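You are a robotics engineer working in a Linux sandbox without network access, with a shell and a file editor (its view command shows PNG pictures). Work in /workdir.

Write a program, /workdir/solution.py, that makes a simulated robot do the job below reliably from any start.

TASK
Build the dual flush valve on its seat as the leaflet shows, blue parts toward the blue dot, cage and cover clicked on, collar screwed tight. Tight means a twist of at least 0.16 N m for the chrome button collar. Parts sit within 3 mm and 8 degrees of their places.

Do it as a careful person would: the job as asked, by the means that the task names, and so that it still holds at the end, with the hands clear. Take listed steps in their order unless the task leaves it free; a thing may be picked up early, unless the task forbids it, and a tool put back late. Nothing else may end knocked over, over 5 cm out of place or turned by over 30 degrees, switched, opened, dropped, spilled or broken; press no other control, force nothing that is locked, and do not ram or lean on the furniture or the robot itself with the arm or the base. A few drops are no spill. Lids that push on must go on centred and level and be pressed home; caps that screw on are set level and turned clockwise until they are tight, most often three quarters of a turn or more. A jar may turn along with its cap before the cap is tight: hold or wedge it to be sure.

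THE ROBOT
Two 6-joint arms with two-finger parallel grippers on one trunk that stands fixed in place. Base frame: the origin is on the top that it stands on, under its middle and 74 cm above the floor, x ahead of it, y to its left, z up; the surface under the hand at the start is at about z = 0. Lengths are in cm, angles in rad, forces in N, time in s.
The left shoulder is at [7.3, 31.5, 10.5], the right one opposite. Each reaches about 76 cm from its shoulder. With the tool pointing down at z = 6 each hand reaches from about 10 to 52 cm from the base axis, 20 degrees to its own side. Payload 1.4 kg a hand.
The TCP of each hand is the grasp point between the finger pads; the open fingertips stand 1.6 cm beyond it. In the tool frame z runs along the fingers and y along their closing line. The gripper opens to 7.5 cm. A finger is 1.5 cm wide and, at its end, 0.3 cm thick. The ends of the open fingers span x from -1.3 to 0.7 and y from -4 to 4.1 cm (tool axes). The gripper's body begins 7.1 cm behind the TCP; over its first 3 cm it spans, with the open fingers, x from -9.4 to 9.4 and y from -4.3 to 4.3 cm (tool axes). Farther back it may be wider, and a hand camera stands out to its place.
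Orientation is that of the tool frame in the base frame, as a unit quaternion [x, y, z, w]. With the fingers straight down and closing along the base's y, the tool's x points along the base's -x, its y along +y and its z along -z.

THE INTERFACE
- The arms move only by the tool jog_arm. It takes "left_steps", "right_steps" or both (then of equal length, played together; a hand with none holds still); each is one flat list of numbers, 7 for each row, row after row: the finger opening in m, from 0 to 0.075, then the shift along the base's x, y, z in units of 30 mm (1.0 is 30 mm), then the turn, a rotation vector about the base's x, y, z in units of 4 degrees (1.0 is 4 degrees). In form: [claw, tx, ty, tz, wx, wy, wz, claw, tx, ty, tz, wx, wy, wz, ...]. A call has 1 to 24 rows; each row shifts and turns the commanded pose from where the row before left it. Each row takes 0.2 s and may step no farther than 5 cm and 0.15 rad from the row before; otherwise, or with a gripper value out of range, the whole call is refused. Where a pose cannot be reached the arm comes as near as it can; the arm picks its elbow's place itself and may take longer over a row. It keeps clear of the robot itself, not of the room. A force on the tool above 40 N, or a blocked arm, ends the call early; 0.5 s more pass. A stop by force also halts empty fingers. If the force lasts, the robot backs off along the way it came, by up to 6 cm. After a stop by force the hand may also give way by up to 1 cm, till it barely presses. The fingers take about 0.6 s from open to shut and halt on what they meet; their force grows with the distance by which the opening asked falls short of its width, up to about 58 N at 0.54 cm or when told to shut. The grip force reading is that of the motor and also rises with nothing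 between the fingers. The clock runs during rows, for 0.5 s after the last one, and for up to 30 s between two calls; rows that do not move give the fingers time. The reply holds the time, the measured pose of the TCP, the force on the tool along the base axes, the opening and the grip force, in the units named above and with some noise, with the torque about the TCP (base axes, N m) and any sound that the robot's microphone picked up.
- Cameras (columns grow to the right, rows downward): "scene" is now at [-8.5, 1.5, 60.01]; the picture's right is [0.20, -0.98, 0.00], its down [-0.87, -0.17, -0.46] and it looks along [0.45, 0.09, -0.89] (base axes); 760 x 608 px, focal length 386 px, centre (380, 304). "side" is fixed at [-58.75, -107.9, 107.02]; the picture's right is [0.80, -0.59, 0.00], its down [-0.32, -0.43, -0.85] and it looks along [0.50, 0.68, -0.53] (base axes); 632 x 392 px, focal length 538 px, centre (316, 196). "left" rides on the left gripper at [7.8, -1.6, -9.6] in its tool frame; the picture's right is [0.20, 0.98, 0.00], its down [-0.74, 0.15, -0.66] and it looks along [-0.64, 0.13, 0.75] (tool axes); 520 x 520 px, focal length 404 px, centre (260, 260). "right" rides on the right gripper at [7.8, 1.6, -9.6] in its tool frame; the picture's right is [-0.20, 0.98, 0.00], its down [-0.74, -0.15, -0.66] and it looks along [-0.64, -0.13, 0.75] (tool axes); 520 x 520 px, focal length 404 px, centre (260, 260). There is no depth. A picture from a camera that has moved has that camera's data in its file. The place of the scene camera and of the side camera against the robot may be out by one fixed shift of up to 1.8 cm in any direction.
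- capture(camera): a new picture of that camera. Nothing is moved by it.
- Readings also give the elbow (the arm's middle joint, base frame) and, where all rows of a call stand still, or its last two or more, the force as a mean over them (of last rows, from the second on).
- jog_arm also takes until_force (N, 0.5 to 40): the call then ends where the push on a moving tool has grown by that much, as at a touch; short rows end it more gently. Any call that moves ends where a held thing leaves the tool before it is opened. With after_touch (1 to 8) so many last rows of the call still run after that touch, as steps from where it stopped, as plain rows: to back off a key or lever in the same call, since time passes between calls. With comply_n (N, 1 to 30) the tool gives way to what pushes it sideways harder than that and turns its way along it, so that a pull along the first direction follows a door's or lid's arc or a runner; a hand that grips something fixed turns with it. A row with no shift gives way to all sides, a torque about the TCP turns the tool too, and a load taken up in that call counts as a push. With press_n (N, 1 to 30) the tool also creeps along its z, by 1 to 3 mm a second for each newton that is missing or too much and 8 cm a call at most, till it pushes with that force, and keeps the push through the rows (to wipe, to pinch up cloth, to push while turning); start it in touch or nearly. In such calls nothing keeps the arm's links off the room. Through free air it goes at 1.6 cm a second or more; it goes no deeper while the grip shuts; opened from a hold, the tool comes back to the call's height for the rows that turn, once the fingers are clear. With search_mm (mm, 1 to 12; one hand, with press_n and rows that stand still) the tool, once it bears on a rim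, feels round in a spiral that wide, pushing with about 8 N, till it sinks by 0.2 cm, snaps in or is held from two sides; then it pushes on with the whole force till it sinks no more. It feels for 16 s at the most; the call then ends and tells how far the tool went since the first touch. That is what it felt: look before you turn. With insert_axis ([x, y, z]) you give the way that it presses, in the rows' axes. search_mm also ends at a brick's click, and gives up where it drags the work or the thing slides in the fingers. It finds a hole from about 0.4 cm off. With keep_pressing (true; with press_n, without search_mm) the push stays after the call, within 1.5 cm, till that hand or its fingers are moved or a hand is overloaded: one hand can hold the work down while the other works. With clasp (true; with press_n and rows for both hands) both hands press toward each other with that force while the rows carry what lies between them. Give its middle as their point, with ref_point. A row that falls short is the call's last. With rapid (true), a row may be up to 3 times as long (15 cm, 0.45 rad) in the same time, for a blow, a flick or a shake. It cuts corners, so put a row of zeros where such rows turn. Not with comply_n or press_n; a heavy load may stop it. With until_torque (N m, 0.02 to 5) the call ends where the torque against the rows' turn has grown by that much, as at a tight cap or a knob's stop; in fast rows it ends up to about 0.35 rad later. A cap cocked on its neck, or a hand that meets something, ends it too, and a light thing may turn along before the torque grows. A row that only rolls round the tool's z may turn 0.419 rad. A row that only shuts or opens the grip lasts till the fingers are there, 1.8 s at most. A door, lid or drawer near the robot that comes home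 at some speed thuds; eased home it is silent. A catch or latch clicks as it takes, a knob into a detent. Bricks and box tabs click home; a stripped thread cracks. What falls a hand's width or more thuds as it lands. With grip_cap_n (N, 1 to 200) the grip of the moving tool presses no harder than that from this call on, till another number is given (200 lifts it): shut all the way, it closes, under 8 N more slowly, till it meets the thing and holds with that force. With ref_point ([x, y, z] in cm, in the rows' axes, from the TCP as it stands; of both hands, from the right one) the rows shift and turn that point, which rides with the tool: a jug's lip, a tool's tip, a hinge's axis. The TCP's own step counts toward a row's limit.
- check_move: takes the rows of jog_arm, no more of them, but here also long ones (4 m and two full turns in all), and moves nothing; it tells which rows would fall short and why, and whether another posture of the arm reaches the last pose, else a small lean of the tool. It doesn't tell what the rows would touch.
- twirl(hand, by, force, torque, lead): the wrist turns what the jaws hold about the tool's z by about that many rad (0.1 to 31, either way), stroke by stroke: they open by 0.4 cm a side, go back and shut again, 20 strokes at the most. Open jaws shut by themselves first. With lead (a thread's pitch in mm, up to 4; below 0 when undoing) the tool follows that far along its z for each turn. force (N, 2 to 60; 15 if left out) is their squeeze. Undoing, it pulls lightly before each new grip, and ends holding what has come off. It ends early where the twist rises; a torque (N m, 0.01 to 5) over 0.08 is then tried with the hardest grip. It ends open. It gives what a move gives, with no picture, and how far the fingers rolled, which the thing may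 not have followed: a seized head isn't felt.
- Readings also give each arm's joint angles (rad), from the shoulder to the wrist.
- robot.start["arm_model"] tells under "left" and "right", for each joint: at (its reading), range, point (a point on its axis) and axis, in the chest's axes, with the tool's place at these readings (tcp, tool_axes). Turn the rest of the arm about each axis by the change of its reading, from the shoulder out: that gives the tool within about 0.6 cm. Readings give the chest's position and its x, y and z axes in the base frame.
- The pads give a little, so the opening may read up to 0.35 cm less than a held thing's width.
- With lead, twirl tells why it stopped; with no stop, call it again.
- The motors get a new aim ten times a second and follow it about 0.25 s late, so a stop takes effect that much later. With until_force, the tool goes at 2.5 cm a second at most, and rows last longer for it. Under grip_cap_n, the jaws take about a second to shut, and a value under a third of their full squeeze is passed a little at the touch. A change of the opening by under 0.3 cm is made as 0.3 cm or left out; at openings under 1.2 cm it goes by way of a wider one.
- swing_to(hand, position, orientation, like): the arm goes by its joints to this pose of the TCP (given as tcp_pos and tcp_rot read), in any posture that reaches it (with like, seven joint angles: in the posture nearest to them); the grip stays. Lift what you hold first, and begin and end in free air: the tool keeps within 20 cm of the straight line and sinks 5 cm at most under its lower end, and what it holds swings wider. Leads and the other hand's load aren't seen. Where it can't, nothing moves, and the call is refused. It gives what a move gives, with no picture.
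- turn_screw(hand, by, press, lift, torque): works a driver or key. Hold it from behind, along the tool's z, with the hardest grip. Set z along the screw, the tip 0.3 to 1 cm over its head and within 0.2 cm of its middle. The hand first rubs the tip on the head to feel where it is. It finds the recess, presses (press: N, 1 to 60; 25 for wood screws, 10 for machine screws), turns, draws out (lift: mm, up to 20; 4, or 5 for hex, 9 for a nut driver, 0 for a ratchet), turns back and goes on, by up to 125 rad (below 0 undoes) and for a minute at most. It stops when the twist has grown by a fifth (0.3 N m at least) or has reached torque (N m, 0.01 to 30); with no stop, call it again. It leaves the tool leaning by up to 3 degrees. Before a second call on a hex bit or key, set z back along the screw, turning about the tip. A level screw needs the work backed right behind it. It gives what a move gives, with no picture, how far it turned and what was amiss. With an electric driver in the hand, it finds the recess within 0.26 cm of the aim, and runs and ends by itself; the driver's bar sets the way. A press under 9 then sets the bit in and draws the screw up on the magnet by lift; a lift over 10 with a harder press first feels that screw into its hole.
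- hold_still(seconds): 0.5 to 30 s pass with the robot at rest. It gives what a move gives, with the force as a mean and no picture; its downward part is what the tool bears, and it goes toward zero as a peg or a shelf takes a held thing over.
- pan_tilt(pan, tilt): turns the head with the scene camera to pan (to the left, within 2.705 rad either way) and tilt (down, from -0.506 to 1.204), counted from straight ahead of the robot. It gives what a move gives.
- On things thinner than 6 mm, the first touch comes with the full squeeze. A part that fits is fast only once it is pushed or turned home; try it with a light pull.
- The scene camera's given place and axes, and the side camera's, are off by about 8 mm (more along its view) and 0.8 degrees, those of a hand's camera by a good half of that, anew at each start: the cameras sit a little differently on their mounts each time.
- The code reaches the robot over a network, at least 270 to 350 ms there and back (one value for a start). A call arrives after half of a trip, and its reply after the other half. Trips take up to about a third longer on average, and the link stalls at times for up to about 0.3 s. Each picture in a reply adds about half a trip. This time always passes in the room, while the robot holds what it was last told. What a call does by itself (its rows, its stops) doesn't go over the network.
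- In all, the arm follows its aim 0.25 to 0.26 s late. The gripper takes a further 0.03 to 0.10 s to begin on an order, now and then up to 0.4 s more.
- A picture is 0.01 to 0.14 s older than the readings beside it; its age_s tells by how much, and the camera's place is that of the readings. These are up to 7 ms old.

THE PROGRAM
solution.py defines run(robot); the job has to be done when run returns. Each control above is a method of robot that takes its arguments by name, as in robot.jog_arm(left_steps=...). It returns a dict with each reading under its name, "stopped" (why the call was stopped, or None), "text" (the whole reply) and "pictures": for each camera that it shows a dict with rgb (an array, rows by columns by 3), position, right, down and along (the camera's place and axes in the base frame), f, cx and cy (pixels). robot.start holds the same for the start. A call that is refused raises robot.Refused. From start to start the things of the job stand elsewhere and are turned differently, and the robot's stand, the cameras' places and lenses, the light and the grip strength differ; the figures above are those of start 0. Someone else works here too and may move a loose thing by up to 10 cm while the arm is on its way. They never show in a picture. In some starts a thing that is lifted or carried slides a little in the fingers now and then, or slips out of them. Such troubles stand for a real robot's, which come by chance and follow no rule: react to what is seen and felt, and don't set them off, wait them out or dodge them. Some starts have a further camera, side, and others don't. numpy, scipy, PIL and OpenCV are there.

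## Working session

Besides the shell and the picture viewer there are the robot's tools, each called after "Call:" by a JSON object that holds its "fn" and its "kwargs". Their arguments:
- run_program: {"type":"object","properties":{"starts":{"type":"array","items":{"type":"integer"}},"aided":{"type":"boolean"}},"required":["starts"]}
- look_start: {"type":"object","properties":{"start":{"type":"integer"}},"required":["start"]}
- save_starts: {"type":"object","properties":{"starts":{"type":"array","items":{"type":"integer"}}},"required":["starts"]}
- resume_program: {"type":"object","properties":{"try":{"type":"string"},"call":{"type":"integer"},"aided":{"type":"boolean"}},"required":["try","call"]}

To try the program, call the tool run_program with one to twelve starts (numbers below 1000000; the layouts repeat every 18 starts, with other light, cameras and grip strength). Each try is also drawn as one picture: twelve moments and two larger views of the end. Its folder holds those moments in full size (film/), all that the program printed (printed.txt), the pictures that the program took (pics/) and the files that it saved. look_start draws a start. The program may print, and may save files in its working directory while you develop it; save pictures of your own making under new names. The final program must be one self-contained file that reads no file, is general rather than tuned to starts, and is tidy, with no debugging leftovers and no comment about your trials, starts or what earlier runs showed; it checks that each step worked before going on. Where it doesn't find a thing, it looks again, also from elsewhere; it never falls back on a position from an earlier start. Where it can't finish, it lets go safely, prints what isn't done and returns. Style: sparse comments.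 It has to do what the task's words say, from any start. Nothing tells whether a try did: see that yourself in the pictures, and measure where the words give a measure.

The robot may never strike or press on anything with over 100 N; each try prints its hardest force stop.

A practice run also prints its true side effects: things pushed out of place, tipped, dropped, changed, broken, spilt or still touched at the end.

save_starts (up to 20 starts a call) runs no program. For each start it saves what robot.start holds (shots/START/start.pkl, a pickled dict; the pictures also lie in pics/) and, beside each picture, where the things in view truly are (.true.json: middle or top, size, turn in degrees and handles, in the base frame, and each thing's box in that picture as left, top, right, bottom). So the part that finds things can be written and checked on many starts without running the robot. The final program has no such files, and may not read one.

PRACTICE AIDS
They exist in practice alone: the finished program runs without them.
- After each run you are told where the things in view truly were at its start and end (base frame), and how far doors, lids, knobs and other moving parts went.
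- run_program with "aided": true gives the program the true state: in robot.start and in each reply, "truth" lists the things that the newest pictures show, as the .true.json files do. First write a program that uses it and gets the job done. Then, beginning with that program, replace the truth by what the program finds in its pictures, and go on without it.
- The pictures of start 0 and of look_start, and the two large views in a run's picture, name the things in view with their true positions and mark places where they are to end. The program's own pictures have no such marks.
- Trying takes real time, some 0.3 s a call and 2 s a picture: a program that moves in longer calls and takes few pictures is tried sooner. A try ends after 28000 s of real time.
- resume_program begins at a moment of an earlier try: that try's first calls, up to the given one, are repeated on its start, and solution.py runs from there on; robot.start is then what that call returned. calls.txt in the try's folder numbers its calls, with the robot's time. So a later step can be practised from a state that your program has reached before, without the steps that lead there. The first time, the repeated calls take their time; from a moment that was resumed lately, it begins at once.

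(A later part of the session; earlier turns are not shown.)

```bash
cd /workdir && cat src/a_geom.py src/b_shape.py src/c_parts.py
```

```text
"""Builds the dual flush valve with two arms, guided by 3D models fitted to the pictures. Lengths in cm."""
from collections import namedtuple
from contextlib import suppress
from copy import copy
from functools import lru_cache

import cv2
import numpy as np
from scipy.optimize import least_squares
from scipy.spatial import ConvexHull

cv2.setNumThreads(1)
PI = np.pi
DEG = PI / 180
UP = np.array([0.0, 0.0, 1.0])


# ---------------------------------------------------------------- geometry

def rot(w):
    return cv2.Rodrigues(np.asarray(w, float))[0]


def rotvec(R):
    v = np.array([R[2, 1] - R[1, 2], R[0, 2] - R[2, 0], R[1, 0] - R[0, 1]]) / 2
    s, c = norm(v), (R[0, 0] + R[1, 1] + R[2, 2] - 1) / 2
    if s > 1e-6:
        return v * (np.arctan2(s, c) / s)
    return v if c > 0 else cv2.Rodrigues(np.ascontiguousarray(R))[0].ravel()


def axis_turn(i, angle):
    R = np.zeros(np.shape(angle) + (3, 3))
    j, k = (i + 1) % 3, (i + 2) % 3
    R[..., i, i] = 1
    R[..., j, j] = R[..., k, k] = np.cos(angle)
    R[..., k, j] = np.sin(angle)
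    R[..., j, k] = -R[..., k, j]
    return R


def rx(angle):
    return axis_turn(0, angle)


def ry(angle):
    return axis_turn(1, angle)


def rz(angle):
    return axis_turn(2, angle)


def pose(R=np.eye(3), p=(0, 0, 0)):
    T = np.zeros(np.broadcast_shapes(np.shape(R)[:-2], np.shape(p)[:-1]) + (4, 4))
    T[..., :3, :3], T[..., :3, 3], T[..., 3, 3] = R, p, 1
    return T


def shift(x=0.0, y=0.0, z=0.0):
    return pose(p=np.stack(np.broadcast_arrays(x, y, z), -1))


def inv(T):
    R = np.swapaxes(T[..., :3, :3], -1, -2)
    return pose(R, -(R @ T[..., :3, 3:])[..., 0])


def move(T, P):
    """Points P (3 or n x 3) carried by the pose or poses T."""
    P = np.asarray(P, float)
    return P @ np.swapaxes(T[..., :3, :3], -1, -2) + (T[..., None, :3, 3] if P.ndim > 1 else T[..., :3, 3])


def nudge(T, d):
    """T shifted by d[:3] and turned about its own origin by d[3:], in base axes."""
    return pose(rot(d[3:]) @ T[:3, :3], T[:3, 3] + d[:3])


def gap(A, B):
    """The nudge that takes A to B."""
    return np.concatenate([B[:3, 3] - A[:3, 3], rotvec(B[:3, :3] @ A[:3, :3].T)])


def norm(v):
    return float(np.sqrt(np.dot(v, v)))


def unit(v):
    v = np.asarray(v, float)
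    return v / (np.linalg.norm(v, axis=-1, keepdims=True) + 1e-12)


def wrap(a, period=2 * PI):
    return (a + period / 2) % period - period / 2


def yaw_of(T):
    return np.arctan2(T[..., 1, 0], T[..., 0, 0])


def lean_of(T):
    return np.arccos(np.clip(T[..., 2, 2], -1, 1))


def turn_onto(a, b):
    v = np.cross(a, b)
    return rot(unit(v) * np.arctan2(norm(v), np.dot(a, b)))


def quat_matrix(q):
    q = unit(q) * (1 if q[3] >= 0 else -1)
    return rot(unit(q[:3]) * 2 * np.arctan2(norm(q[:3]), q[3]))


# ---------------------------------------------------------------- solid models

TABLE, WOOD, WHITE, GREY, BLACK, RED, GREEN, BLUE, CHROME, STEEL, FINGER = range(11)
# log(R/G), log(G/B) and log brightness of each material in a picture balanced on the table
TINT = np.array([[0.35, 0.28, 0.0], [0.29, 0.45, 0.3], [0.1, 0.1, 0.68], [0.09, 0.09, 0.25], [0.12, 0.1, -0.7],
                 [1.02, 0.28, -0.3], [-0.46, 0.9, -0.05], [-0.38, -0.5, -0.15], [0.2, 0.18, 0.0], [0.12, 0.1, 0.1],
                 [0.13, 0.12, -0.6]])


class Shape:
    """A solid made of turned profiles and convex blocks; it can be hit by rays and lists its edges."""

    def __init__(self):
        self.cones, self.flats, self.blocks, self.rings, self.lines = [], [], [], [], []

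    def turned(self, material, profile, at=(0.0, 0.0)):
        """profile: (radius, height) corners, with the solid on the left going along it."""
        for (r0, z0), (r1, z1) in zip(profile, profile[1:]):
            (self.flats if z0 == z1 else self.cones).append([*at, r0, z0, r1, z1, material])
        self.rings += [[*at, r, z] for r, z in dict.fromkeys(profile) if r > 0]
        return self

    def disc(self, material, at, r, z):
        return self.turned(material, [(r, z + 0.004), (0, z + 0.004)], at)

    def block(self, material, bottom, top):
        """A convex block between two matching polygons."""
        bottom, top = np.array(bottom, float), np.array(top, float)
        planes = ConvexHull(np.vstack([bottom, top])).equations
        self.blocks.append((planes[np.unique(planes.round(5) + 0.0, axis=0, return_index=True)[1]], material))
        for ends in ((bottom, np.roll(bottom, 1, 0)), (top, np.roll(top, 1, 0)), (bottom, top)):
            self.lines += list(zip(*ends))
        return self

    def prism(self, material, outline, z0, z1):
        return self.block(material, [(*p, z0) for p in outline], [(*p, z1) for p in outline])

    def box(self, material, x0, x1, y0, y1, z0, z1):
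        return self.prism(material, [(x0, y0), (x1, y0), (x1, y1), (x0, y1)], z0, z1)

    def done(self, step=0.3):
        self.step = step
        self.cones, self.flats = (np.array(a, float).reshape(-1, 7) for a in (self.cones, self.flats))
        points, tangents = [], []
        for x, y, r, z in self.rings:
            n = int(np.clip(2 * PI * round(r, 1) / step, 12, 72))
            a = (np.arange(n) + 0.5) * 2 * PI / n
            points.append(np.c_[x + r * np.cos(a), y + r * np.sin(a), np.full(n, z)])
            tangents.append(np.c_[-np.sin(a), np.cos(a), np.zeros(n)] * 2 * PI * r / n)
        for a, b in self.lines:
            n = max(1, int(round(norm(b - a), 1) / step + 0.37))
            points.append(a + np.outer((np.arange(n) + 0.5) / n, b - a))
            tangents.append(np.tile((b - a) / n, (n, 1)))
        self.points, self.tangents = np.vstack(points), np.vstack(tangents)
        low, high = self.points.min(0), self.points.max(0)
        self.middle = (low + high) / 2
        self.radius = np.linalg.norm(self.points - self.middle, axis=1).max() + 0.2
        counts = [max(1, int(round(abs(c[5] - c[3]), 1) / step + 0.37)) for c in self.cones]
        self.wall = np.repeat(np.arange(len(counts)), counts).astype(int)
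        self.wall_at = np.concatenate([(np.arange(n) + 0.5) / n for n in counts] + [[]])
        self.wall_step = 1 / np.repeat(counts, counts).astype(float)
        if self.blocks:
            most = max(len(p) for p, _ in self.blocks)
            self.planes = np.array([p[np.arange(most) % len(p)] for p, _ in self.blocks])
            self.block_material = np.array([m for _, m in self.blocks])
        return self

    def edges(self, eye):
        """Points on the creases and on the outlines seen from eye, with their spacing along the edge."""
        x, y, r0, z0, r1, z1, _ = self.cones[self.wall].T
        ex, ey = eye[0] - x, eye[1] - y
        c = (r0 + (r1 - r0) / (z1 - z0) * (eye[2] - z0)) / (np.hypot(ex, ey) + 1e-9)
        r, z = r0 + (r1 - r0) * self.wall_at, z0 + (z1 - z0) * self.wall_at
        points, tangents = [self.points], [self.tangents]
        for side in (-1, 1):
            a = np.arctan2(ey, ex) + side * np.arccos(np.clip(c, -1, 1))
            points.append(np.c_[x + r * np.cos(a), y + r * np.sin(a), z])
            along = np.c_[(r1 - r0) * np.cos(a), (r1 - r0) * np.sin(a), z1 - z0]
            tangents.append(along * (self.wall_step * (np.abs(c) < 1))[:, None])
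        return np.vstack(points), np.vstack(tangents)

    def distance(self, P):
        """About how far points P lie outside the solid, taking its bores as filled."""
        d = np.full(len(P), np.inf)
        for x, y, r0, z0, r1, z1, _ in self.cones[self.cones[:, 5] > self.cones[:, 3]]:
            out, over = np.hypot(P[:, 0] - x, P[:, 1] - y) - max(r0, r1), np.abs(P[:, 2] - (z0 + z1) / 2) - (z1 - z0) / 2
            d = np.minimum(d, np.where((out > 0) & (over > 0), np.hypot(out, over), np.maximum(out, over)))
        for planes, _ in self.blocks:
            d = np.minimum(d, (P @ planes[:, :3].T + planes[:, 3]).max(1))
        return d

    def hit(self, eye, rays):
        """Distance, material and normal where each unit ray first meets the solid."""
        rows = np.arange(len(rays))
        dist, material, normal = np.full(len(rays), np.inf), np.zeros(len(rays), int), np.zeros((len(rays), 3))
        dx, dy, dz = rays.T[:, :, None]

        def keep(t, materials, normal_at):
            k = t.argmin(1)
            m = t[rows, k] < dist
            dist[m], material[m] = t[rows, k][m], materials[k[m]]
            normal[m] = normal_at(m, k[m], eye + rays[m] * dist[m, None])

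        with np.errstate(all="ignore"):
            if len(self.cones):
                x, y, r0, z0, r1, z1, m = self.cones.T
                slope, ox, oy = (r1 - r0) / (z1 - z0), eye[0] - x, eye[1] - y
                rho = r0 + slope * (eye[2] - z0)
                a = dx * dx + dy * dy - (slope * dz) ** 2
                b = ox * dx + oy * dy - slope * rho * dz
                t = (-b - np.sign(z1 - z0) * np.sqrt(b * b - a * (ox * ox + oy * oy - rho * rho))) / a
                s = (eye[2] - z0 + t * dz) / (z1 - z0)
                keep(np.where((s >= 0) & (s <= 1) & (t > 0), t, np.inf), m,
                     lambda _, k, p: unit(np.c_[unit(p[:, :2] - self.cones[k, :2]), -slope[k]])
                     * np.sign(z1 - z0)[k, None])
            if len(self.flats):
                x, y, r0, z, r1, _, m = self.flats.T
                t = (z - eye[2]) / dz
                rr = (eye[0] - x + t * dx) ** 2 + (eye[1] - y + t * dy) ** 2
                keep(np.where(((rr - r0 * r0) * (rr - r1 * r1) <= 0) & (t > 0), t, np.inf), m,
                     lambda _, k, p: np.outer(np.sign(r0 - r1)[k], UP))
            if self.blocks:
                facing = (rays @ self.planes[..., :3].reshape(-1, 3).T).reshape(len(rays), *self.planes.shape[:2])
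                t = -(self.planes[..., :3] @ eye + self.planes[..., 3]) / facing
                entry = np.where(facing < 0, t, -np.inf)
                near, far = entry.max(2), np.where(facing >= 0, t, np.inf).min(2)
                keep(np.where((near < far) & (near > 0), near, np.inf), self.block_material,
                     lambda m, k, p: self.planes[k, entry[rows[m], k].argmax(1), :3])
        return dist, material, normal


class Body:
    """A shape at a pose in the base frame."""

    def __init__(self, shape, T):
        self.shape, self.T = shape, T

    def middle(self):
        return move(self.T, self.shape.middle)


def cast(bodies, eye, rays):
    """Distance, material, normal and body index where rays first meet the bodies or else the table."""
    dist, material = np.full(len(rays), 1e3), np.full(len(rays), TABLE)
    normal, owner = np.tile(UP, (len(rays), 1)), np.full(len(rays), -1)
    for i, body in enumerate(bodies):
        to = body.middle() - eye
        ahead = rays @ to
        k = np.flatnonzero((to @ to - ahead ** 2 < body.shape.radius ** 2) & (ahead > -body.shape.radius))
        for part in np.array_split(k, len(k) // 4000 + 1) if len(k) else ():
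            R = body.T[:3, :3]
            t, m, n = body.shape.hit((eye - body.T[:3, 3]) @ R, rays[part] @ R)
            closer = t < dist[part]
            j = part[closer]
            dist[j], material[j], normal[j], owner[j] = t[closer], m[closer], n[closer] @ R.T, i
    return dist, material, normal, owner


# ---------------------------------------------------------------- the parts

GUIDED = 1.2  # this far into its fit, a part finds its way by itself


def ring(material, inner, outer, height, bevel=0.0, mouth=0.0):
    """A ring with bevelled outer corners and a bevelled bore."""
    profile = [(inner + mouth, 0), (outer - bevel, 0), (outer, bevel), (outer, height - bevel), (outer - bevel, height),
               (inner + mouth, height), (inner, height - mouth), (inner, mouth), (inner + mouth, 0)]
    return Shape().turned(material, [p for p, before in zip(profile, [None] + profile) if p != before])


def seat_shape():
    s = Shape().box(WOOD, -8.2, 8.2, -5.2, 5.2, 0, 1.2).turned(WHITE, [(3.9, 1.2), (3.9, 2.4), (0, 2.4)])
    s.turned(WHITE, [(2.95, 2.4), (2.95, 2.65), (2.8, 2.8), (2.6, 2.8), (2.45, 2.65), (2.45, 2.4)])
    s.disc(BLACK, (0, 0), 1.17, 2.4)
    for a in (-1, 1):
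        s.box(WHITE, 3 * a, 6.2 * a, -1.28, 1.28, 1.2, 2.398).disc(BLUE if a > 0 else GREEN, (7.2 * a, 0), 0.68, 1.2)
        for b in (-1, 1):
            s.box(WHITE, 4.4 * a, 6 * a, 0.85 * b, 1.28 * b, 2.4, 2.95).disc(STEEL, (7.5 * a, 4.5 * b), 0.33, 1.2)
    return s.done(0.4)


def stand_shape():
    s = Shape().box(WOOD, -4.2, 4.2, -1.8, 1.8, 0, 0.6)
    for a in (-1, 1):
        s.turned(WOOD, [(0.7, 0.6), (0.7, 2), (0.4, 2), (0.4, 0.6)], (2.1 * a, 0))
        for b in (-1, 1):
            s.disc(STEEL, (3.5 * a, 1.1 * b), 0.33, 0.6)
    return s.done(0.25)


def nest_shape():
    s = Shape().box(WOOD, -2.5, 2.5, -2.5, 2.5, 0, 0.6)
    return s.turned(WOOD, [(1.7, 0.6), (1.7, 1.3), (1.1, 1.3), (1.1, 0.6)]).done()


def leaflet_shape():
    foot = [(-9.65, -21, 0), (9.65, -21, 0), (9.65, 21, 0), (-9.65, 21, 0)]
    return Shape().block(WHITE, foot, [(5.5, -21, 26.4), (5.8, -21, 26.4), (5.8, 21, 26.4), (5.5, 21, 26.4)]).done(1)


def tube_shape():
    return Shape().turned(GREY, [(0.78, 0), (1, 0), (1, 0.7), (2.1, 0.7), (2.1, 1), (2, 1.1), (1.09, 1.1), (1.09, 7.7),
                                 (0.99, 7.8), (0.78, 7.8), (0.78, 0)]).done()


def cage_shape():
    s = ring(WHITE, 3.02, 3.5, 0.9).turned(WHITE, [(2.58, 3.4), (2.8, 3.4), (2.8, 8.8), (2.58, 8.8), (2.58, 3.4)])
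    for a in (-1, 1):
        s.box(WHITE, 3.3 * a, 6 * a, -0.78, 0.78, 0.002, 0.898)
        s.turned(BLUE if a > 0 else GREEN, [(0.7, 0.9), (0.7, 2.96), (0.3, 2.96), (0.3, 10.3), (0.2, 10.4), (0, 10.4)],
                 (5 * a, 0))
    for k in range(4):
        ends = [[(r0, -0.5, z), (r1, -0.5, z), (r1, 0.5, z), (r0, 0.5, z)] for r0, r1, z in ((3.05, 3.47, 0.8), (2.48, 2.9, 3.7))]
        s.block(WHITE, *(np.array(ends) @ rz(PI / 4 + k * PI / 2).T))
    return s.done(0.35)


def cover_shape():
    s = Shape().turned(GREY, [(0, 0), (2.8, 0), (2.8, 0.8), (2.7, 0.9), (2.4, 0.9), (2.4, 2.15), (2.25, 2.3), (2.08, 2.3),
                              (2.08, 0.8), (0, 0.8)])
    for a in (-1, 1):
        s.turned(GREY, [(0.64, 0.8), (0.64, 2.4), (0.45, 2.4), (0.33, 2.28), (0.33, 0.8)], (a, 0))
        s.box(GREY, 2.6 * a, 4.55 * a, -0.6, 0.6, 0.002, 0.818)
        s.turned(GREY, [(0.32, 0), (0.8, 0), (0.8, 0.82), (0.32, 0.82), (0.32, 0)], (5 * a, 0))
    return s.done(0.25)


def collar_shape():
    return Shape().turned(CHROME, [(2.5, 0), (2.85, 0), (2.85, 1.5), (2.8, 1.5), (2.8, 3.25), (2.65, 3.4), (2.25, 3.4),
                                   (2.13, 3.28), (2.13, 1.4), (2.5, 1.4), (2.5, 0)]).done()


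def rod_shape(colour):
    return Shape().turned(colour, [(0, 0), (0.22, 0), (0.29, 0.08), (0.29, 3.72), (0.22, 3.8), (0, 3.8)]).done(0.2)


def button_shape(colour):
    a = np.linspace(-1, 1, 13) * np.arccos(0.08 / 2.045)
    s = Shape().prism(WHITE, 2.045 * np.c_[np.cos(a), np.sin(a)], 1.2, 2.2).disc(colour, (1.03, 0), 0.58, 2.2)
    half = [(1.96, 0.56), (1.68, 1.17), (1, 1.78), (0.08, 1.6)]
    s.prism(WHITE, [(x, -y) for x, y in half[::-1]] + [(2.04, 0)] + half, 0, 1.2)
    return s.turned(GREY, [(0, -0.004), (0.4, -0.004)], (1, 0)).done(0.25)


@lru_cache(maxsize=None)
def jaws_shape(width):
    """Both fingers, in tool axes."""
    levels = [(1.6, -0.3, 0.28), (1.2, -0.8, 0.38), (-1.02, -2.96, 0.76), (-3.33, -4.95, 1.71), (-5.12, -8.15, 2.45)]
    s = Shape()
    for side in (-1, 1):
        sections = [[(x, side * (y + width / 2), z) for x, y in ((0.72, lean), (far, lean), (far, back), (0.72, back))]
                    for z, far, back in levels for lean in [0.053 * (1.6 - z) - 0.04]]
        for a, b in zip(sections, sections[1:]):
            s.block(FINGER, a, b)
    return s.done(0.25)


class Thing(Body):
    """Something on the table; T is where it is believed to be, give or take doubt, or None.

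    turns: how many turns about its axis look alike (0: all). lies: how else than upright it may rest.
    """

    def __init__(self, name, shape, colour, turns, lies=()):
        super().__init__(shape, None)
        self.name, self.colour, self.turns, self.doubt = name, colour, turns, 0.0
        self.rests = []
        for R in (np.eye(3), *lies):
            middle = R @ shape.middle
            self.rests.append(pose(R, (-middle[0], -middle[1], -(shape.points @ R[2]).min())))
        self.odds, self.not_at = [1.0] + [0.7] * len(lies), []
        self.spins = pose(rz(np.arange(turns or 24) * 2 * PI / (turns or 24)))
        self.flip = self.twin = None

    def alike(self):
        """The turns that leave it looking the same."""
        return self.spins if self.flip is None else np.concatenate([self.spins, self.flip @ self.spins])

    def spun_like(self, T, like):
        """T turned, as far as that leaves the thing looking the same, to be nearest to like."""
        if self.flip is not None and T[:3, 2] @ like[:3, 2] < 0:
            T = T @ self.flip
        M = T[:3, :3].T @ like[:3, :3]
        angle = np.arctan2(M[1, 0] - M[0, 1], M[0, 0] + M[1, 1])
        return T @ pose(rz(angle - (wrap(angle, 2 * PI / self.turns) if self.turns else 0)))

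    def at_rest(self, T):
        """The pose in which it comes to rest if it is let go at T."""
        poses = T @ self.alike()
        _, i, k = min((norm(P[2, :3] - R[2, :3]), i, k) for i, P in enumerate(poses) for k, R in enumerate(self.rests))
        M = poses[i, :3, :3] @ self.rests[k][:3, :3].T
        yaw = np.arctan2(M[1, 0] - M[0, 1], M[0, 0] + M[1, 1])
        return pose(rz(yaw), move(T, self.shape.middle) * [1, 1, 0]) @ self.rests[k]


class Part(Thing):
    """A part of the valve.

    It belongs at goal in the frame of base. It is clear of the valve from clear above there, and its close fit begins
    at entry. The jaws take it where it is this far across (None: all of it), at one of the heights holds and with the
    force squeeze; rims are more widths and heights to take it by when it has fallen. It has clicked on by the time that
    it is pressed with push.
    """

    def __init__(self, name, shape, colour, turns, lies, base, goal, entry, across, holds, squeeze, clear=0.0, push=0.0):
        super().__init__(name, shape, colour, turns, lies)
        self.base, self.goal, self.entry, self.clear, self.push = base, goal, entry, max(entry, clear), push
        self.across, self.holds, self.squeeze, self.rims = across, holds, squeeze, []
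        self.fitted, self.searches, self.failed, self.last_seen = False, 0, [], None
        self.firm = bool(push) or name == "collar"

    def widths(self, G):
        """How wide the part is between the jaws, for tool poses G in its frame."""
        if self.across:
            return np.full(G.shape[:-2], self.across)
        return np.ptp(G[..., :3, 1] @ self.shape.points.T, axis=-1).round(1)

    def pinch(self, heading):
        """Where level jaws that close across heading meet the part: the middle, and how far the two places are staggered."""
        if self.across:
            return 0.0, 0.0, 0.0
        points = self.shape.points[self.shape.points[:, 2] >= 0] @ rz(heading)
        low, high = (points[s * points[:, 1] > (s * points[:, 1]).max() - 0.02].mean(0) for s in (-1, 1))
        return *(rz(heading) @ (low + high) / 2)[:2], abs(high[0] - low[0])

    def lose(self, near, fell=False):
        """Forgets where the part is; after a fall it may lie any way up."""
        self.T, self.last_seen, self.fitted = None, near, False
        if fell:
            self.odds, self.not_at = [1.0] * len(self.rests), []

    def miss(self):
        """Notes that the part is not to be had where it was thought to be."""
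        self.not_at.append(self.middle())
        self.lose(self.middle())

    def beside(self):
        """Whether it has to go in beside its twin."""
        return bool(self.twin and self.twin.fitted)

    def home(self):
        return self.base.T @ self.goal

    def over_home(self, T):
        """Whether at T it is on its way into its place."""
        return norm(move(inv(self.home()), T[:3, 3])[:2]) < 2

    def guided(self, T):
        """Whether at T it is so far into its fit that it had better be let go than drawn out."""
        return self.over_home(T) and -0.3 < T[2, 3] - self.home()[2, 3] < self.entry - GUIDED

    def off_home(self):
        """How far it is from its place, where 1 is as far as will do."""
        slack = 1.05 if self.beside() else 2 if self.twin else 1
        middle = shift(*self.shape.middle)
        off = gap(self.spun_like(self.home(), self.T) @ middle, self.T @ middle)
        note("result", part=self, off=off)
        return max(norm(off[:2]) / (0.28 * slack), abs(off[2]) / 0.22, norm(off[3:]) / (7 * DEG * slack))

    def accept(self):
        """Counts it as fitted."""
        self.T, self.doubt, self.fitted = self.home() if self.twin else self.spun_like(self.T, self.home()), 0.0, True

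    def misses_by(self, T, goal):
        """About how far sideways the part's rim at T is from where it is at goal, after sinking."""
        d = gap(T, goal)
        return norm(np.r_[d[:2], 2.5 * d[3:5], 0.7 * self.shape.radius * d[5] * (self.turns > 0)])


def valve_parts(seat):
    """The parts in the leaflet's order; the seat's x axis points to the blue dot."""
    side, over = [rx(PI / 2)], [rx(PI)]
    washer = Part("washer", ring(RED, 1.1, 2.4, 1.0, 0.1, 0.1).done(), RED, 0, [], seat, shift(z=2.4), 0.55, 4.8, [0.85], 8)
    tube = Part("lift tube", tube_shape(), GREY, 0, [rx(98.5 * DEG)], washer, shift(z=0.3), 0.7, 2.18, [6.6, 4.0], 20)
    cage = Part("cage", cage_shape(), WHITE, 1, [rx(-95 * DEG), rx(95 * DEG)], seat, shift(z=2.4), 0.55, 5.6, [7.8, 6.8, 5.4, 4.5],
                45, clear=8.1, push=38)
    cage.odds = [0.95, 1.0, 0.9]
    floats = [Part(f"{name} float", ring(colour, 0.34, r, h, 0.2, 0.15).done(0.25), colour, 0, side, cage, shift(x, 0, 2.96),
                   7.44, 2 * r, [h - 0.9, h / 2], 15) for name, colour, r, h, x in (("blue", BLUE, 1.8, 4.2, 5), ("green", GREEN, 1.5, 2.6, -5))]
    cover = Part("cover", cover_shape(), GREY, 2, over + [rx(107 * DEG)], cage, shift(z=8.8), 1.6, 4.8, [1.7], 45, push=38)
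    colours = (("blue", BLUE, 0), ("green", GREEN, PI))
    rods = [Part(f"{name} push rod", rod_shape(colour), colour, 0, side, cover, pose(rz(yaw)) @ shift(1, 0, 0.87), 1.55, 0.58,
                 [3.5, 1.9], 15) for name, colour, yaw in colours]
    collar = Part("collar", collar_shape(), CHROME, 0, side + over, cover, shift(z=0.9), 1.4, 5.6, [2.4], 25, clear=3.8)
    buttons = [Part(f"{name} button", button_shape(colour), WHITE, 1, over + [ry(PI / 2), ry(-PI / 2)], cover,
                    pose(rz(yaw), (0, 0, 3.47)), 1.2, None, [1.9], 20, clear=2.2) for name, colour, yaw in colours]
    for button, twin in (buttons, buttons[::-1]):
        button.twin, button.rims = twin, [(None, 0.5)]
    tube.rims, cover.rims, collar.rims = [(2.18, 2.6)], [(5.6, 0.4)], [(5.7, 0.75)]
    for part in (washer, *floats, *rods):
        part.flip = pose(rx(PI), 2 * part.shape.middle)
    return [washer, tube, cage, *floats, cover, *rods, collar, *buttons]
```

```bash
cd /workdir && cat src/d_fit.py src/e_kin.py
```

```text
# ---------------------------------------------------------------- fitting models to pictures

def tint(rgb):
    x = np.log(np.maximum(rgb, 0) + 8.0)
    return np.stack([x[..., 0] - x[..., 1], x[..., 1] - x[..., 2], x.mean(-1)], -1)


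class View:
    """A picture with its camera's pose T, which a fit may refine."""

    def __init__(self, picture, T=None, bias=None):
        self.rgb = np.ascontiguousarray(picture["rgb"])
        self.f, self.centre = picture["f"], np.array([picture["cx"], picture["cy"]]) - 0.5
        u, _, v = np.linalg.svd(np.array([picture["right"], picture["down"], picture["along"]], float).T)
        self.T = pose(u @ v, picture["position"]) if T is None else T
        self.size = np.array(self.rgb.shape[1::-1])
        self.smooth = cv2.GaussianBlur(self.rgb.astype(np.float32), (0, 0), 0.6)
        self.screens, self.balls, self.arm = [], np.zeros((0, 4)), None
        self.bias = self.balance(bias)

    def balance(self, earlier):
        """How the picture's tints differ from TINT, judged by the table; earlier is the same for another picture of its camera."""
        px = np.stack(np.meshgrid(*(np.arange(0, n, 6) for n in self.size)), -1).reshape(-1, 2)
        c, ground = tint(self.sample(px)) - TINT[TABLE], self.ground(px)[:, :2]
        if earlier is None:
            brown = (np.abs(ground - (25, -3)) < (25, 37)).all(1) & (np.abs(c[:, :2]) < 0.3).all(1)
            earlier = np.percentile(c[brown], 60, axis=0) if brown.any() else np.array([0, 0, 4.5])
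        table = (np.abs(ground - (30, 0)) < (50, 110)).all(1) & (np.abs(c - earlier) < (0.12, 0.12, 0.9)).all(1)
        return np.median(c[table], 0) if table.sum() > 200 else earlier

    def project(self, P):
        c = (np.asarray(P, float) - self.T[:3, 3]) @ self.T[:3, :3]
        return self.centre + self.f * c[..., :2] / np.maximum(c[..., 2:], 0.5)

    def rays(self, px):
        d = (np.asarray(px, float) - self.centre) / self.f
        return unit(np.concatenate([d, np.ones(d.shape[:-1] + (1,))], -1)) @ self.T[:3, :3].T

    def ground(self, px, z=0.0):
        d = self.rays(px)
        return self.T[:3, 3] + d * ((z - self.T[2, 3]) / np.minimum(d[..., 2:], -1e-3))

    def inside(self, px, border=2):
        return ((px > border) & (px < self.size - 1 - border)).all(-1)

    def sample(self, px):
        px = np.asarray(px, np.float32)
        flat = px.reshape(len(px), -1, 2)
        return cv2.remap(self.smooth, flat, None, cv2.INTER_LINEAR, borderMode=cv2.BORDER_REPLICATE).reshape(
            px.shape[:-1] + (3,))

    def hidden(self, P):
        """Which points lie behind the robot's links."""
        eye = self.T[:3, 3]
        rays, to = unit(P - eye), self.balls[:, :3] - eye
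        ahead = rays @ to.T
        near = (to ** 2).sum(1) - ahead ** 2 < self.balls[:, 3] ** 2
        return (near & (ahead > 0) & (ahead < np.linalg.norm(P - eye, axis=1)[:, None])).any(1)

    def scenery(self, bodies):
        return list(bodies) + [Body(shape, self.T @ T) for shape, T in self.screens]


class Edges:
    """The visible edges of one body in one view, and the picture's edges that may match them."""

    def __init__(self, view, body, bodies):
        self.view, self.body = view, body
        eye = view.T[:3, 3]
        local, along = body.shape.edges(move(inv(body.T), eye))
        P = move(body.T, local)
        px = view.project(P)
        step = (view.project(P + 0.01 * along @ body.T[:3, :3].T) - px) * 100
        length = np.linalg.norm(step, axis=1)
        k = np.flatnonzero(view.inside(px, 3) & (length > 0.25) & ((P - eye) @ view.T[:3, 2] > 2))
        k = k[~view.hidden(P[k])]
        scenery = view.scenery(bodies)
        depth = np.linalg.norm(P[k] - eye, axis=1)
        seen = cast(scenery, eye, unit(P[k] - eye))[0] > depth - 0.05
        k, depth = k[seen], depth[seen]
        across = unit(step[k])[:, ::-1] * [1, -1]
        reach = np.minimum(0.5, 0.03 * view.f / depth)[:, None]
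        (da, ma, na, _), (db, mb, nb, _) = (cast(scenery, eye, view.rays(px[k] + s * reach * across)) for s in (-1, 1))
        apart = np.abs(da - db) > 0.5
        real = ((ma != mb) | apart | ((na * nb).sum(1) < 0.85)) & (np.minimum(da, db) > depth - 0.6)
        self.index, self.local, self.px, self.across = k[real], local[k[real]], px[k[real]], across[real]
        self.sides = np.c_[ma, mb][real]
        self.front = (db < da)[real].astype(int)
        self.apart = apart[real]
        self.rise = (nb[:, 2] - na[:, 2])[real]
        plain = (ma == mb)[real]
        self.weight = np.minimum(length[self.index] / 4, 1.5) * np.where(plain, 0.35, 1.0)

    def strength(self, colours, spread):
        """How well colour profiles across the edges (last but one axis) look like these edges at each step."""
        d = np.diff(colours, axis=-2)
        light = d.mean(-1)
        size = np.sqrt(light ** 2 + ((d - light[..., None]) ** 2).sum(-1))
        c = tint(colours) - self.view.bias
        n = colours.shape[-2]
        at = np.arange(n - 1)
        a, b = c[:, np.maximum(at - spread + 1, 0)], c[:, np.minimum(at + spread, n - 1)]
        want_a, want_b = TINT[self.sides[:, 0]][:, None], TINT[self.sides[:, 1]][:, None]
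        scale = np.array([1, 1, 0.3])
        want, got = (want_b - want_a) * scale, (b - a) * scale
        share = (want * got).sum(-1) / ((want ** 2).sum(-1) + 1e-6)
        plain = (self.sides[:, 0] == self.sides[:, 1])[:, None]
        shiny = (self.sides == CHROME).any(1)[:, None]
        shade = np.where((self.rise[:, None] * light < 0) & (np.abs(self.rise) > 0.45)[:, None], 0.35, 1.0)
        fit = np.where(shiny, 0.8, np.where(plain, shade, np.clip(share / 0.4, 0.06, 1)))
        off = [np.linalg.norm((x - w)[..., :2], axis=-1) / (0.22 + 0.5 * np.linalg.norm(w[..., :2], axis=-1))
               for x, w in ((a, want_a), (b, want_b))]
        own = np.where(plain, np.maximum(*off), np.where(self.front[:, None] == 0, *off))
        fit = fit * np.where(shiny, 1.0, 1 / (1 + own ** 4))
        contrast = (np.abs(got[..., 2]) / 0.3 + np.linalg.norm(got[..., :2], axis=-1))
        contrast = np.minimum(contrast, size * 2 * spread / (colours[:, 1:].mean(-1) + 8) * 2)
        return size, fit * contrast ** 2 / (contrast ** 2 + 0.15 ** 2)

    def search(self, reach):
        """Keeps the best few edges within reach pixels across each model edge."""
        s = np.arange(-reach - 1.5, reach + 1.6, 0.5)
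        line = self.px[:, None] + s[None, :, None] * self.across[:, None]
        side = self.across[:, None, ::-1] * [1, -1]
        colours = sum(self.view.sample(line + t * side) for t in (-1.2, 0, 1.2)) / 3
        size, score = self.strength(colours, 3)
        size = cv2.GaussianBlur(size, (3, 1), 0)
        low, mid, high = size[:, :-2], size[:, 1:-1], size[:, 2:]
        score = np.where((mid > low) & (mid >= high), score[:, 1:-1], 0)
        where = (s[1:-2] + 0.25) + 0.25 * (low - high) / np.minimum(low - 2 * mid + high, -1e-6)
        best = np.argsort(-score * np.exp(-(where / (2 * reach)) ** 2), 1)[:, :4]
        self.score = np.take_along_axis(score, best, 1)
        self.offset = np.where(self.score > 0, np.take_along_axis(where, best, 1), 99.0)

    def misses(self):
        px = self.view.project(move(self.body.T, self.local))
        return self.offset - ((px - self.px) * self.across).sum(1)[:, None]

    def matched(self, blur):
        """Offset of each point to its likeliest edge, and the weight of that match."""
        miss = self.misses()
        w = self.score * np.exp(-0.5 * (miss / blur) ** 2)
        total = w.sum(1)
        return (w * miss).sum(1) / (total + 1e-9), self.weight * total / (total + 0.15)

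    def slopes(self):
        """How the points move across their edges with a nudge of the body and of the camera."""
        view = self.view
        P = move(self.body.T, self.local)
        c = (P - view.T[:3, 3]) @ view.T[:3, :3]
        g = np.c_[self.across, -(self.across * c[:, :2]).sum(1) / c[:, 2]] * (view.f / c[:, 2:]) @ view.T[:3, :3].T
        return np.c_[g, np.cross(P - self.body.T[:3, 3], g)], -np.c_[g, np.cross(P - view.T[:3, 3], g)]

    def support(self, blur=1.0):
        """The share of the model's edges that the picture bears out, and how much edge there is."""
        if len(self.local) <= 3:
            return 0.0, 0.0
        best = (self.score * np.exp(-0.5 * (self.misses() / blur) ** 2)).max(1)
        return float(best @ self.weight / self.weight.sum()), float(self.weight.sum())

    def best_shift(self, reach, step=1.0, most=160):
        """The shift of the whole outline in the picture, within reach pixels, that fits best."""
        k = np.argsort(-self.weight * (1 + 0.8 * np.sin(np.arange(len(self.weight)) * 2.4)))[:most]
        few = object.__new__(Edges)
        few.view = self.view
        for name in ("px", "across", "sides", "front", "rise", "weight"):
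            setattr(few, name, getattr(self, name)[k])
        g = np.arange(-reach, reach + 0.1, step)
        shifts = np.stack(np.meshgrid(g, g), -1).reshape(-1, 2)
        shifts = shifts[np.linalg.norm(shifts, axis=1) <= reach]
        side = few.across[:, ::-1] * [1, -1]
        lanes = np.arange(-reach, reach + 2.9, 3.0)
        s = np.arange(-reach - 3, reach + 3.1, 1.0)
        maps = []
        for lane in lanes:
            line = (few.px + lane * side)[:, None] + s[None, :, None] * few.across[:, None]
            maps.append(few.strength(self.view.sample(line), 2)[1])
        maps = np.stack(maps, 1).astype(np.float32)
        maps = cv2.GaussianBlur(maps.reshape(-1, len(s) - 1), (0, 0), sigmaX=max(1.0, reach / 14), sigmaY=0.01)
        maps = maps.reshape(len(k), len(lanes), -1)
        i = np.rint((side @ shifts.T + reach) / 3).astype(int)
        j = np.rint(few.across @ shifts.T + reach + 2.5).astype(int)
        total = few.weight @ maps[np.arange(len(k))[:, None], i, j] / few.weight.sum()
        best = np.argmax(total * (1 - 0.15 * (shifts ** 2).sum(1) / reach ** 2))
        return shifts[best], float(total[best])


class Tie:
    """A belief that thing.T @ handle lies at expected in the frame of base (or the base frame), within spread."""

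    def __init__(self, thing, spread, base=None, handle=None, expected=None):
        self.thing, self.base, self.spread = thing, base, np.asarray(spread, float)
        self.handle = np.eye(4) if handle is None else handle
        self.expected = self.now() if expected is None else expected

    def now(self):
        T = self.thing.T @ self.handle
        return T if self.base is None else inv(self.base.T) @ T

    def linear(self):
        """The scaled error along the expected frame's axes, and its slopes for both ends."""
        want = self.expected if self.base is None else self.base.T @ self.expected
        got = self.thing.T @ self.handle
        axes = np.kron(np.eye(2), want[:3, :3].T) / self.spread[:, None]
        slopes = {}
        for end, sign in ((self.thing, 1), (self.base, -1)):
            if end is not None:
                J = np.eye(6)
                J[:3, 3:] = np.cross(np.eye(3), got[:3, 3] - end.T[:3, 3]).T
                slopes[id(end)] = sign * axes @ J
        return axes @ gap(want, got), slopes


def spread(length, angle):
    return np.r_[np.broadcast_to(length, 3), np.broadcast_to(angle, 3) * DEG]


def fit(pairs, bodies, free, ties, reaches=(8, 4, 2.5), noise=1.0):
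    """Moves the free views and bodies till the edges of each (view, body) pair match the pictures."""
    slot = {id(thing): slice(6 * i, 6 * i + 6) for i, thing in enumerate(free)}
    for reach in reaches:
        found = [Edges(view, body, bodies) for view, body in pairs]
        used = [e for e in found if len(e.local) > 3]
        for e in used:
            e.search(reach)
        for blur in np.maximum(reach * np.array([0.6, 0.45, 0.33, 0.25, 0.25]), 0.7):
            H, g = np.eye(6 * len(free)) * 1e-4, np.zeros(6 * len(free))
            terms = []
            for e in used:
                miss, w = e.matched(blur)
                w = np.sqrt(w) / (noise * max(1.0, blur))
                terms.append((-miss * w, {id(end): J * w[:, None] for end, J in zip((e.body, e.view), e.slopes())}))
            for error, slopes in terms + [tie.linear() for tie in ties]:
                ends = [(slot[key], J) for key, J in slopes.items() if key in slot]
                for a, Ja in ends:
                    g[a] += Ja.T @ error
                    for b, Jb in ends:
                        H[a, b] += Ja.T @ Jb
            step = -np.linalg.solve(H, g)
            for thing in free:
                thing.T = nudge(thing.T, step[slot[id(thing)]])
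    return found, np.linalg.inv(H)


# ---------------------------------------------------------------- kinematics

SIDE = {"left": -1, "right": 1}
LOW = np.array([-2.58, -1.536, 0.5, -1.536, 0.035, -2.06])
HIGH = np.array([3.02, 2.06, 3.054, 1.536, 3.107, 2.06])
DOWN = np.diag([-1.0, 1.0, -1.0])
UPPER_ARM, FOREARM, WRIST, HAND = 26.4, np.array([24.5, 0, 6.0]), 7.4, np.array([4.4, 0, 16.63])


def chain(side, q):
    """The tool pose, and a point on each joint's axis with its direction, for joint angles q (... x 6)."""
    q = np.moveaxis(np.asarray(q, float), -1, 0)
    A = rz(side * q[0])
    foot = np.array([6, -30 * side, 10.5]) + 0 * A[..., 0]
    shoulder = foot + 2 * A[..., 0]
    elbow = shoulder + UPPER_ARM * (A @ ry(q[1]))[..., 2]
    wrist = elbow + A @ ry(q[1] + q[2] - PI / 2) @ FOREARM
    B = A @ ry(q[1] + q[2] + q[3] - PI)
    knuckle = wrist - WRIST * B[..., 2]
    C = B @ rx(-side * (q[4] - PI / 2))
    R = C @ rz(-side * q[5]) @ DOWN
    points = np.stack([foot, shoulder, elbow, wrist, knuckle, knuckle], -2)
    axes = np.stack([side * A[..., 2], A[..., 1], A[..., 1], A[..., 1], -side * B[..., 0], -side * C[..., 2]], -2)
    return pose(R, knuckle + R @ HAND), points, axes


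def forward(side, q):
    return chain(side, q)[0]


def jacobian(side, q, point):
    _, points, axes = chain(side, q)
    return np.c_[np.cross(axes, point - points), axes].T


def inverse(side, T):
    """Joint angles for tool poses T; they lie outside the joints' ranges where T is out of reach."""
    R = T[..., :3, :3]
    w = T[..., :3, 3] - R @ HAND - [6, -30 * side, 10.5]
    heading = np.arctan2(w[..., 1], w[..., 0])
    M = rz(-heading) @ R @ DOWN
    pitch = np.arctan2(M[..., 0, 2], M[..., 2, 2])
    r, z = np.hypot(w[..., 0], w[..., 1]) - 2 + WRIST * np.sin(pitch), w[..., 2] + WRIST * np.cos(pitch)
    fore = norm(FOREARM)
    c = (r * r + z * z - UPPER_ARM ** 2 - fore ** 2) / (2 * UPPER_ARM * fore)
    bend = np.arccos(np.clip(c, -1, 1))
    q2 = np.arctan2(r, z) - np.arctan2(fore * np.sin(bend), UPPER_ARM + fore * np.cos(bend))
    q3 = bend + np.arctan2(FOREARM[2], FOREARM[0])
    q5 = PI / 2 + side * np.arcsin(np.clip(M[..., 1, 2], -1, 1))
    q6 = -side * np.arctan2(M[..., 1, 0], M[..., 1, 1])
    return np.stack([side * heading, q2, q3, pitch + PI - q2 - q3, q5, q6], -1)


def nearest(side, T):
    """Joint angles that bring the tool to the place of T, turned from T only as far as the joints' ends demand."""
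    q, low, high = inverse(side, T), LOW + 0.06, HIGH - 0.06
    if ((q > low) & (q < high)).all():
        return q
    start = q.clip(low + 1e-3, high - 1e-3)
    return least_squares(lambda x: gap(T, forward(side, x)) / spread(1, 20), start, bounds=(low, high)).x


def margin(q):
    """How far the joints are from their ends, and the wrist from standing over the arm's foot."""
    fore = q[..., 1] + q[..., 2] - PI / 2
    out = 2 + UPPER_ARM * np.sin(q[..., 1]) + FOREARM[0] * np.cos(fore) + FOREARM[2] * np.sin(fore) + WRIST * np.cos(fore + q[..., 3])
    return np.minimum(np.minimum(q - LOW, HIGH - q).min(-1), (out - 4) / 20)


def tool_pose(point, heading, tilt):
    """The tool at point with level jaws, its fingers leaning by tilt from straight down toward heading."""
    return pose(rz(heading) @ ry(-np.asarray(tilt)) @ DOWN, point)


def beads(a, b, radius, n):
    """Balls (x, y, z, radius) in a row from a to b."""
    at = np.linspace(0, 1, n)[:, None]
    centres = np.asarray(a, float)[..., None, :] * (1 - at) + np.asarray(b, float)[..., None, :] * at
    return np.concatenate([centres, np.full(centres.shape[:-1] + (1,), radius)], -1)


def carry_balls(T, balls):
    centres = move(T, balls[:, :3])
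    return np.concatenate([centres, np.broadcast_to(balls[:, 3:], centres.shape[:-1] + (1,))], -1)


def arm_balls(side, q):
    """Balls that fill the arm from the shoulder to the gripper's motor."""
    T, points, axes = chain(side, q)
    _, shoulder, elbow, wrist, knuckle, _ = np.moveaxis(points, -2, 0)
    across = axes[..., 1, :]
    along = unit(wrist - elbow)
    crook = elbow + 5.5 * np.cross(along, across) + 1.5 * along
    outward = -side * axes[..., 4, :]
    return np.concatenate([beads(shoulder, elbow, np.linspace([4.5], [6.0], 7), 7), beads(crook, wrist, 4.3, 7),
                           beads(wrist + 4 * outward, knuckle + 6 * outward, 3.8, 2),
                           beads(knuckle, knuckle + 6 * T[..., :3, 2], 3.5, 3)], -2)


def palm_balls(side, width):
    """Balls that fill the gripper's body and camera, in tool axes."""
    rails = [beads((x, -3.2, -8.3), (x, 3.2, -8.3), 1.6, 4) for x in (-8.3, -5.7, -3.1, -0.5)]
    sleds = [beads((-9.2, s * (width / 2 + 1.3), -6.3), (-0.4, s * (width / 2 + 1.3), -6.3), 1.4, 5) for s in (-1, 1)]
    stalk = [beads((0.5, 0.5 * side, -11), (5, 1.2 * side, -10.5), 1.0, 3), [(8.4, 1.7 * side, -10.3, 2.2)]]
    return np.vstack(rails + sleds + stalk + [[(-8.8, 0, -11.5, 2.6)]])


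def finger_balls(width):
    """Balls that fill both fingers, in tool axes."""
    rows = []
    for z, far, back in ((1.57, -0.45, 0.3), (1.05, -1.05, 0.41), (0.4, -1.55, 0.52), (-0.3, -2.25, 0.64), (-1.1, -3.0, 0.8),
                         (-2.1, -3.9, 1.2), (-3.3, -4.95, 1.7), (-4.6, -7.6, 2.25)):
        r = back / 2
        n = int((0.72 - far - back) / (0.35 + r)) + 2
        rows += [beads((0.72 - r, s * (width / 2 + r), z), (far + r, s * (width / 2 + r), z), r, n) for s in (-1, 1)]
    return np.vstack(rows)
```

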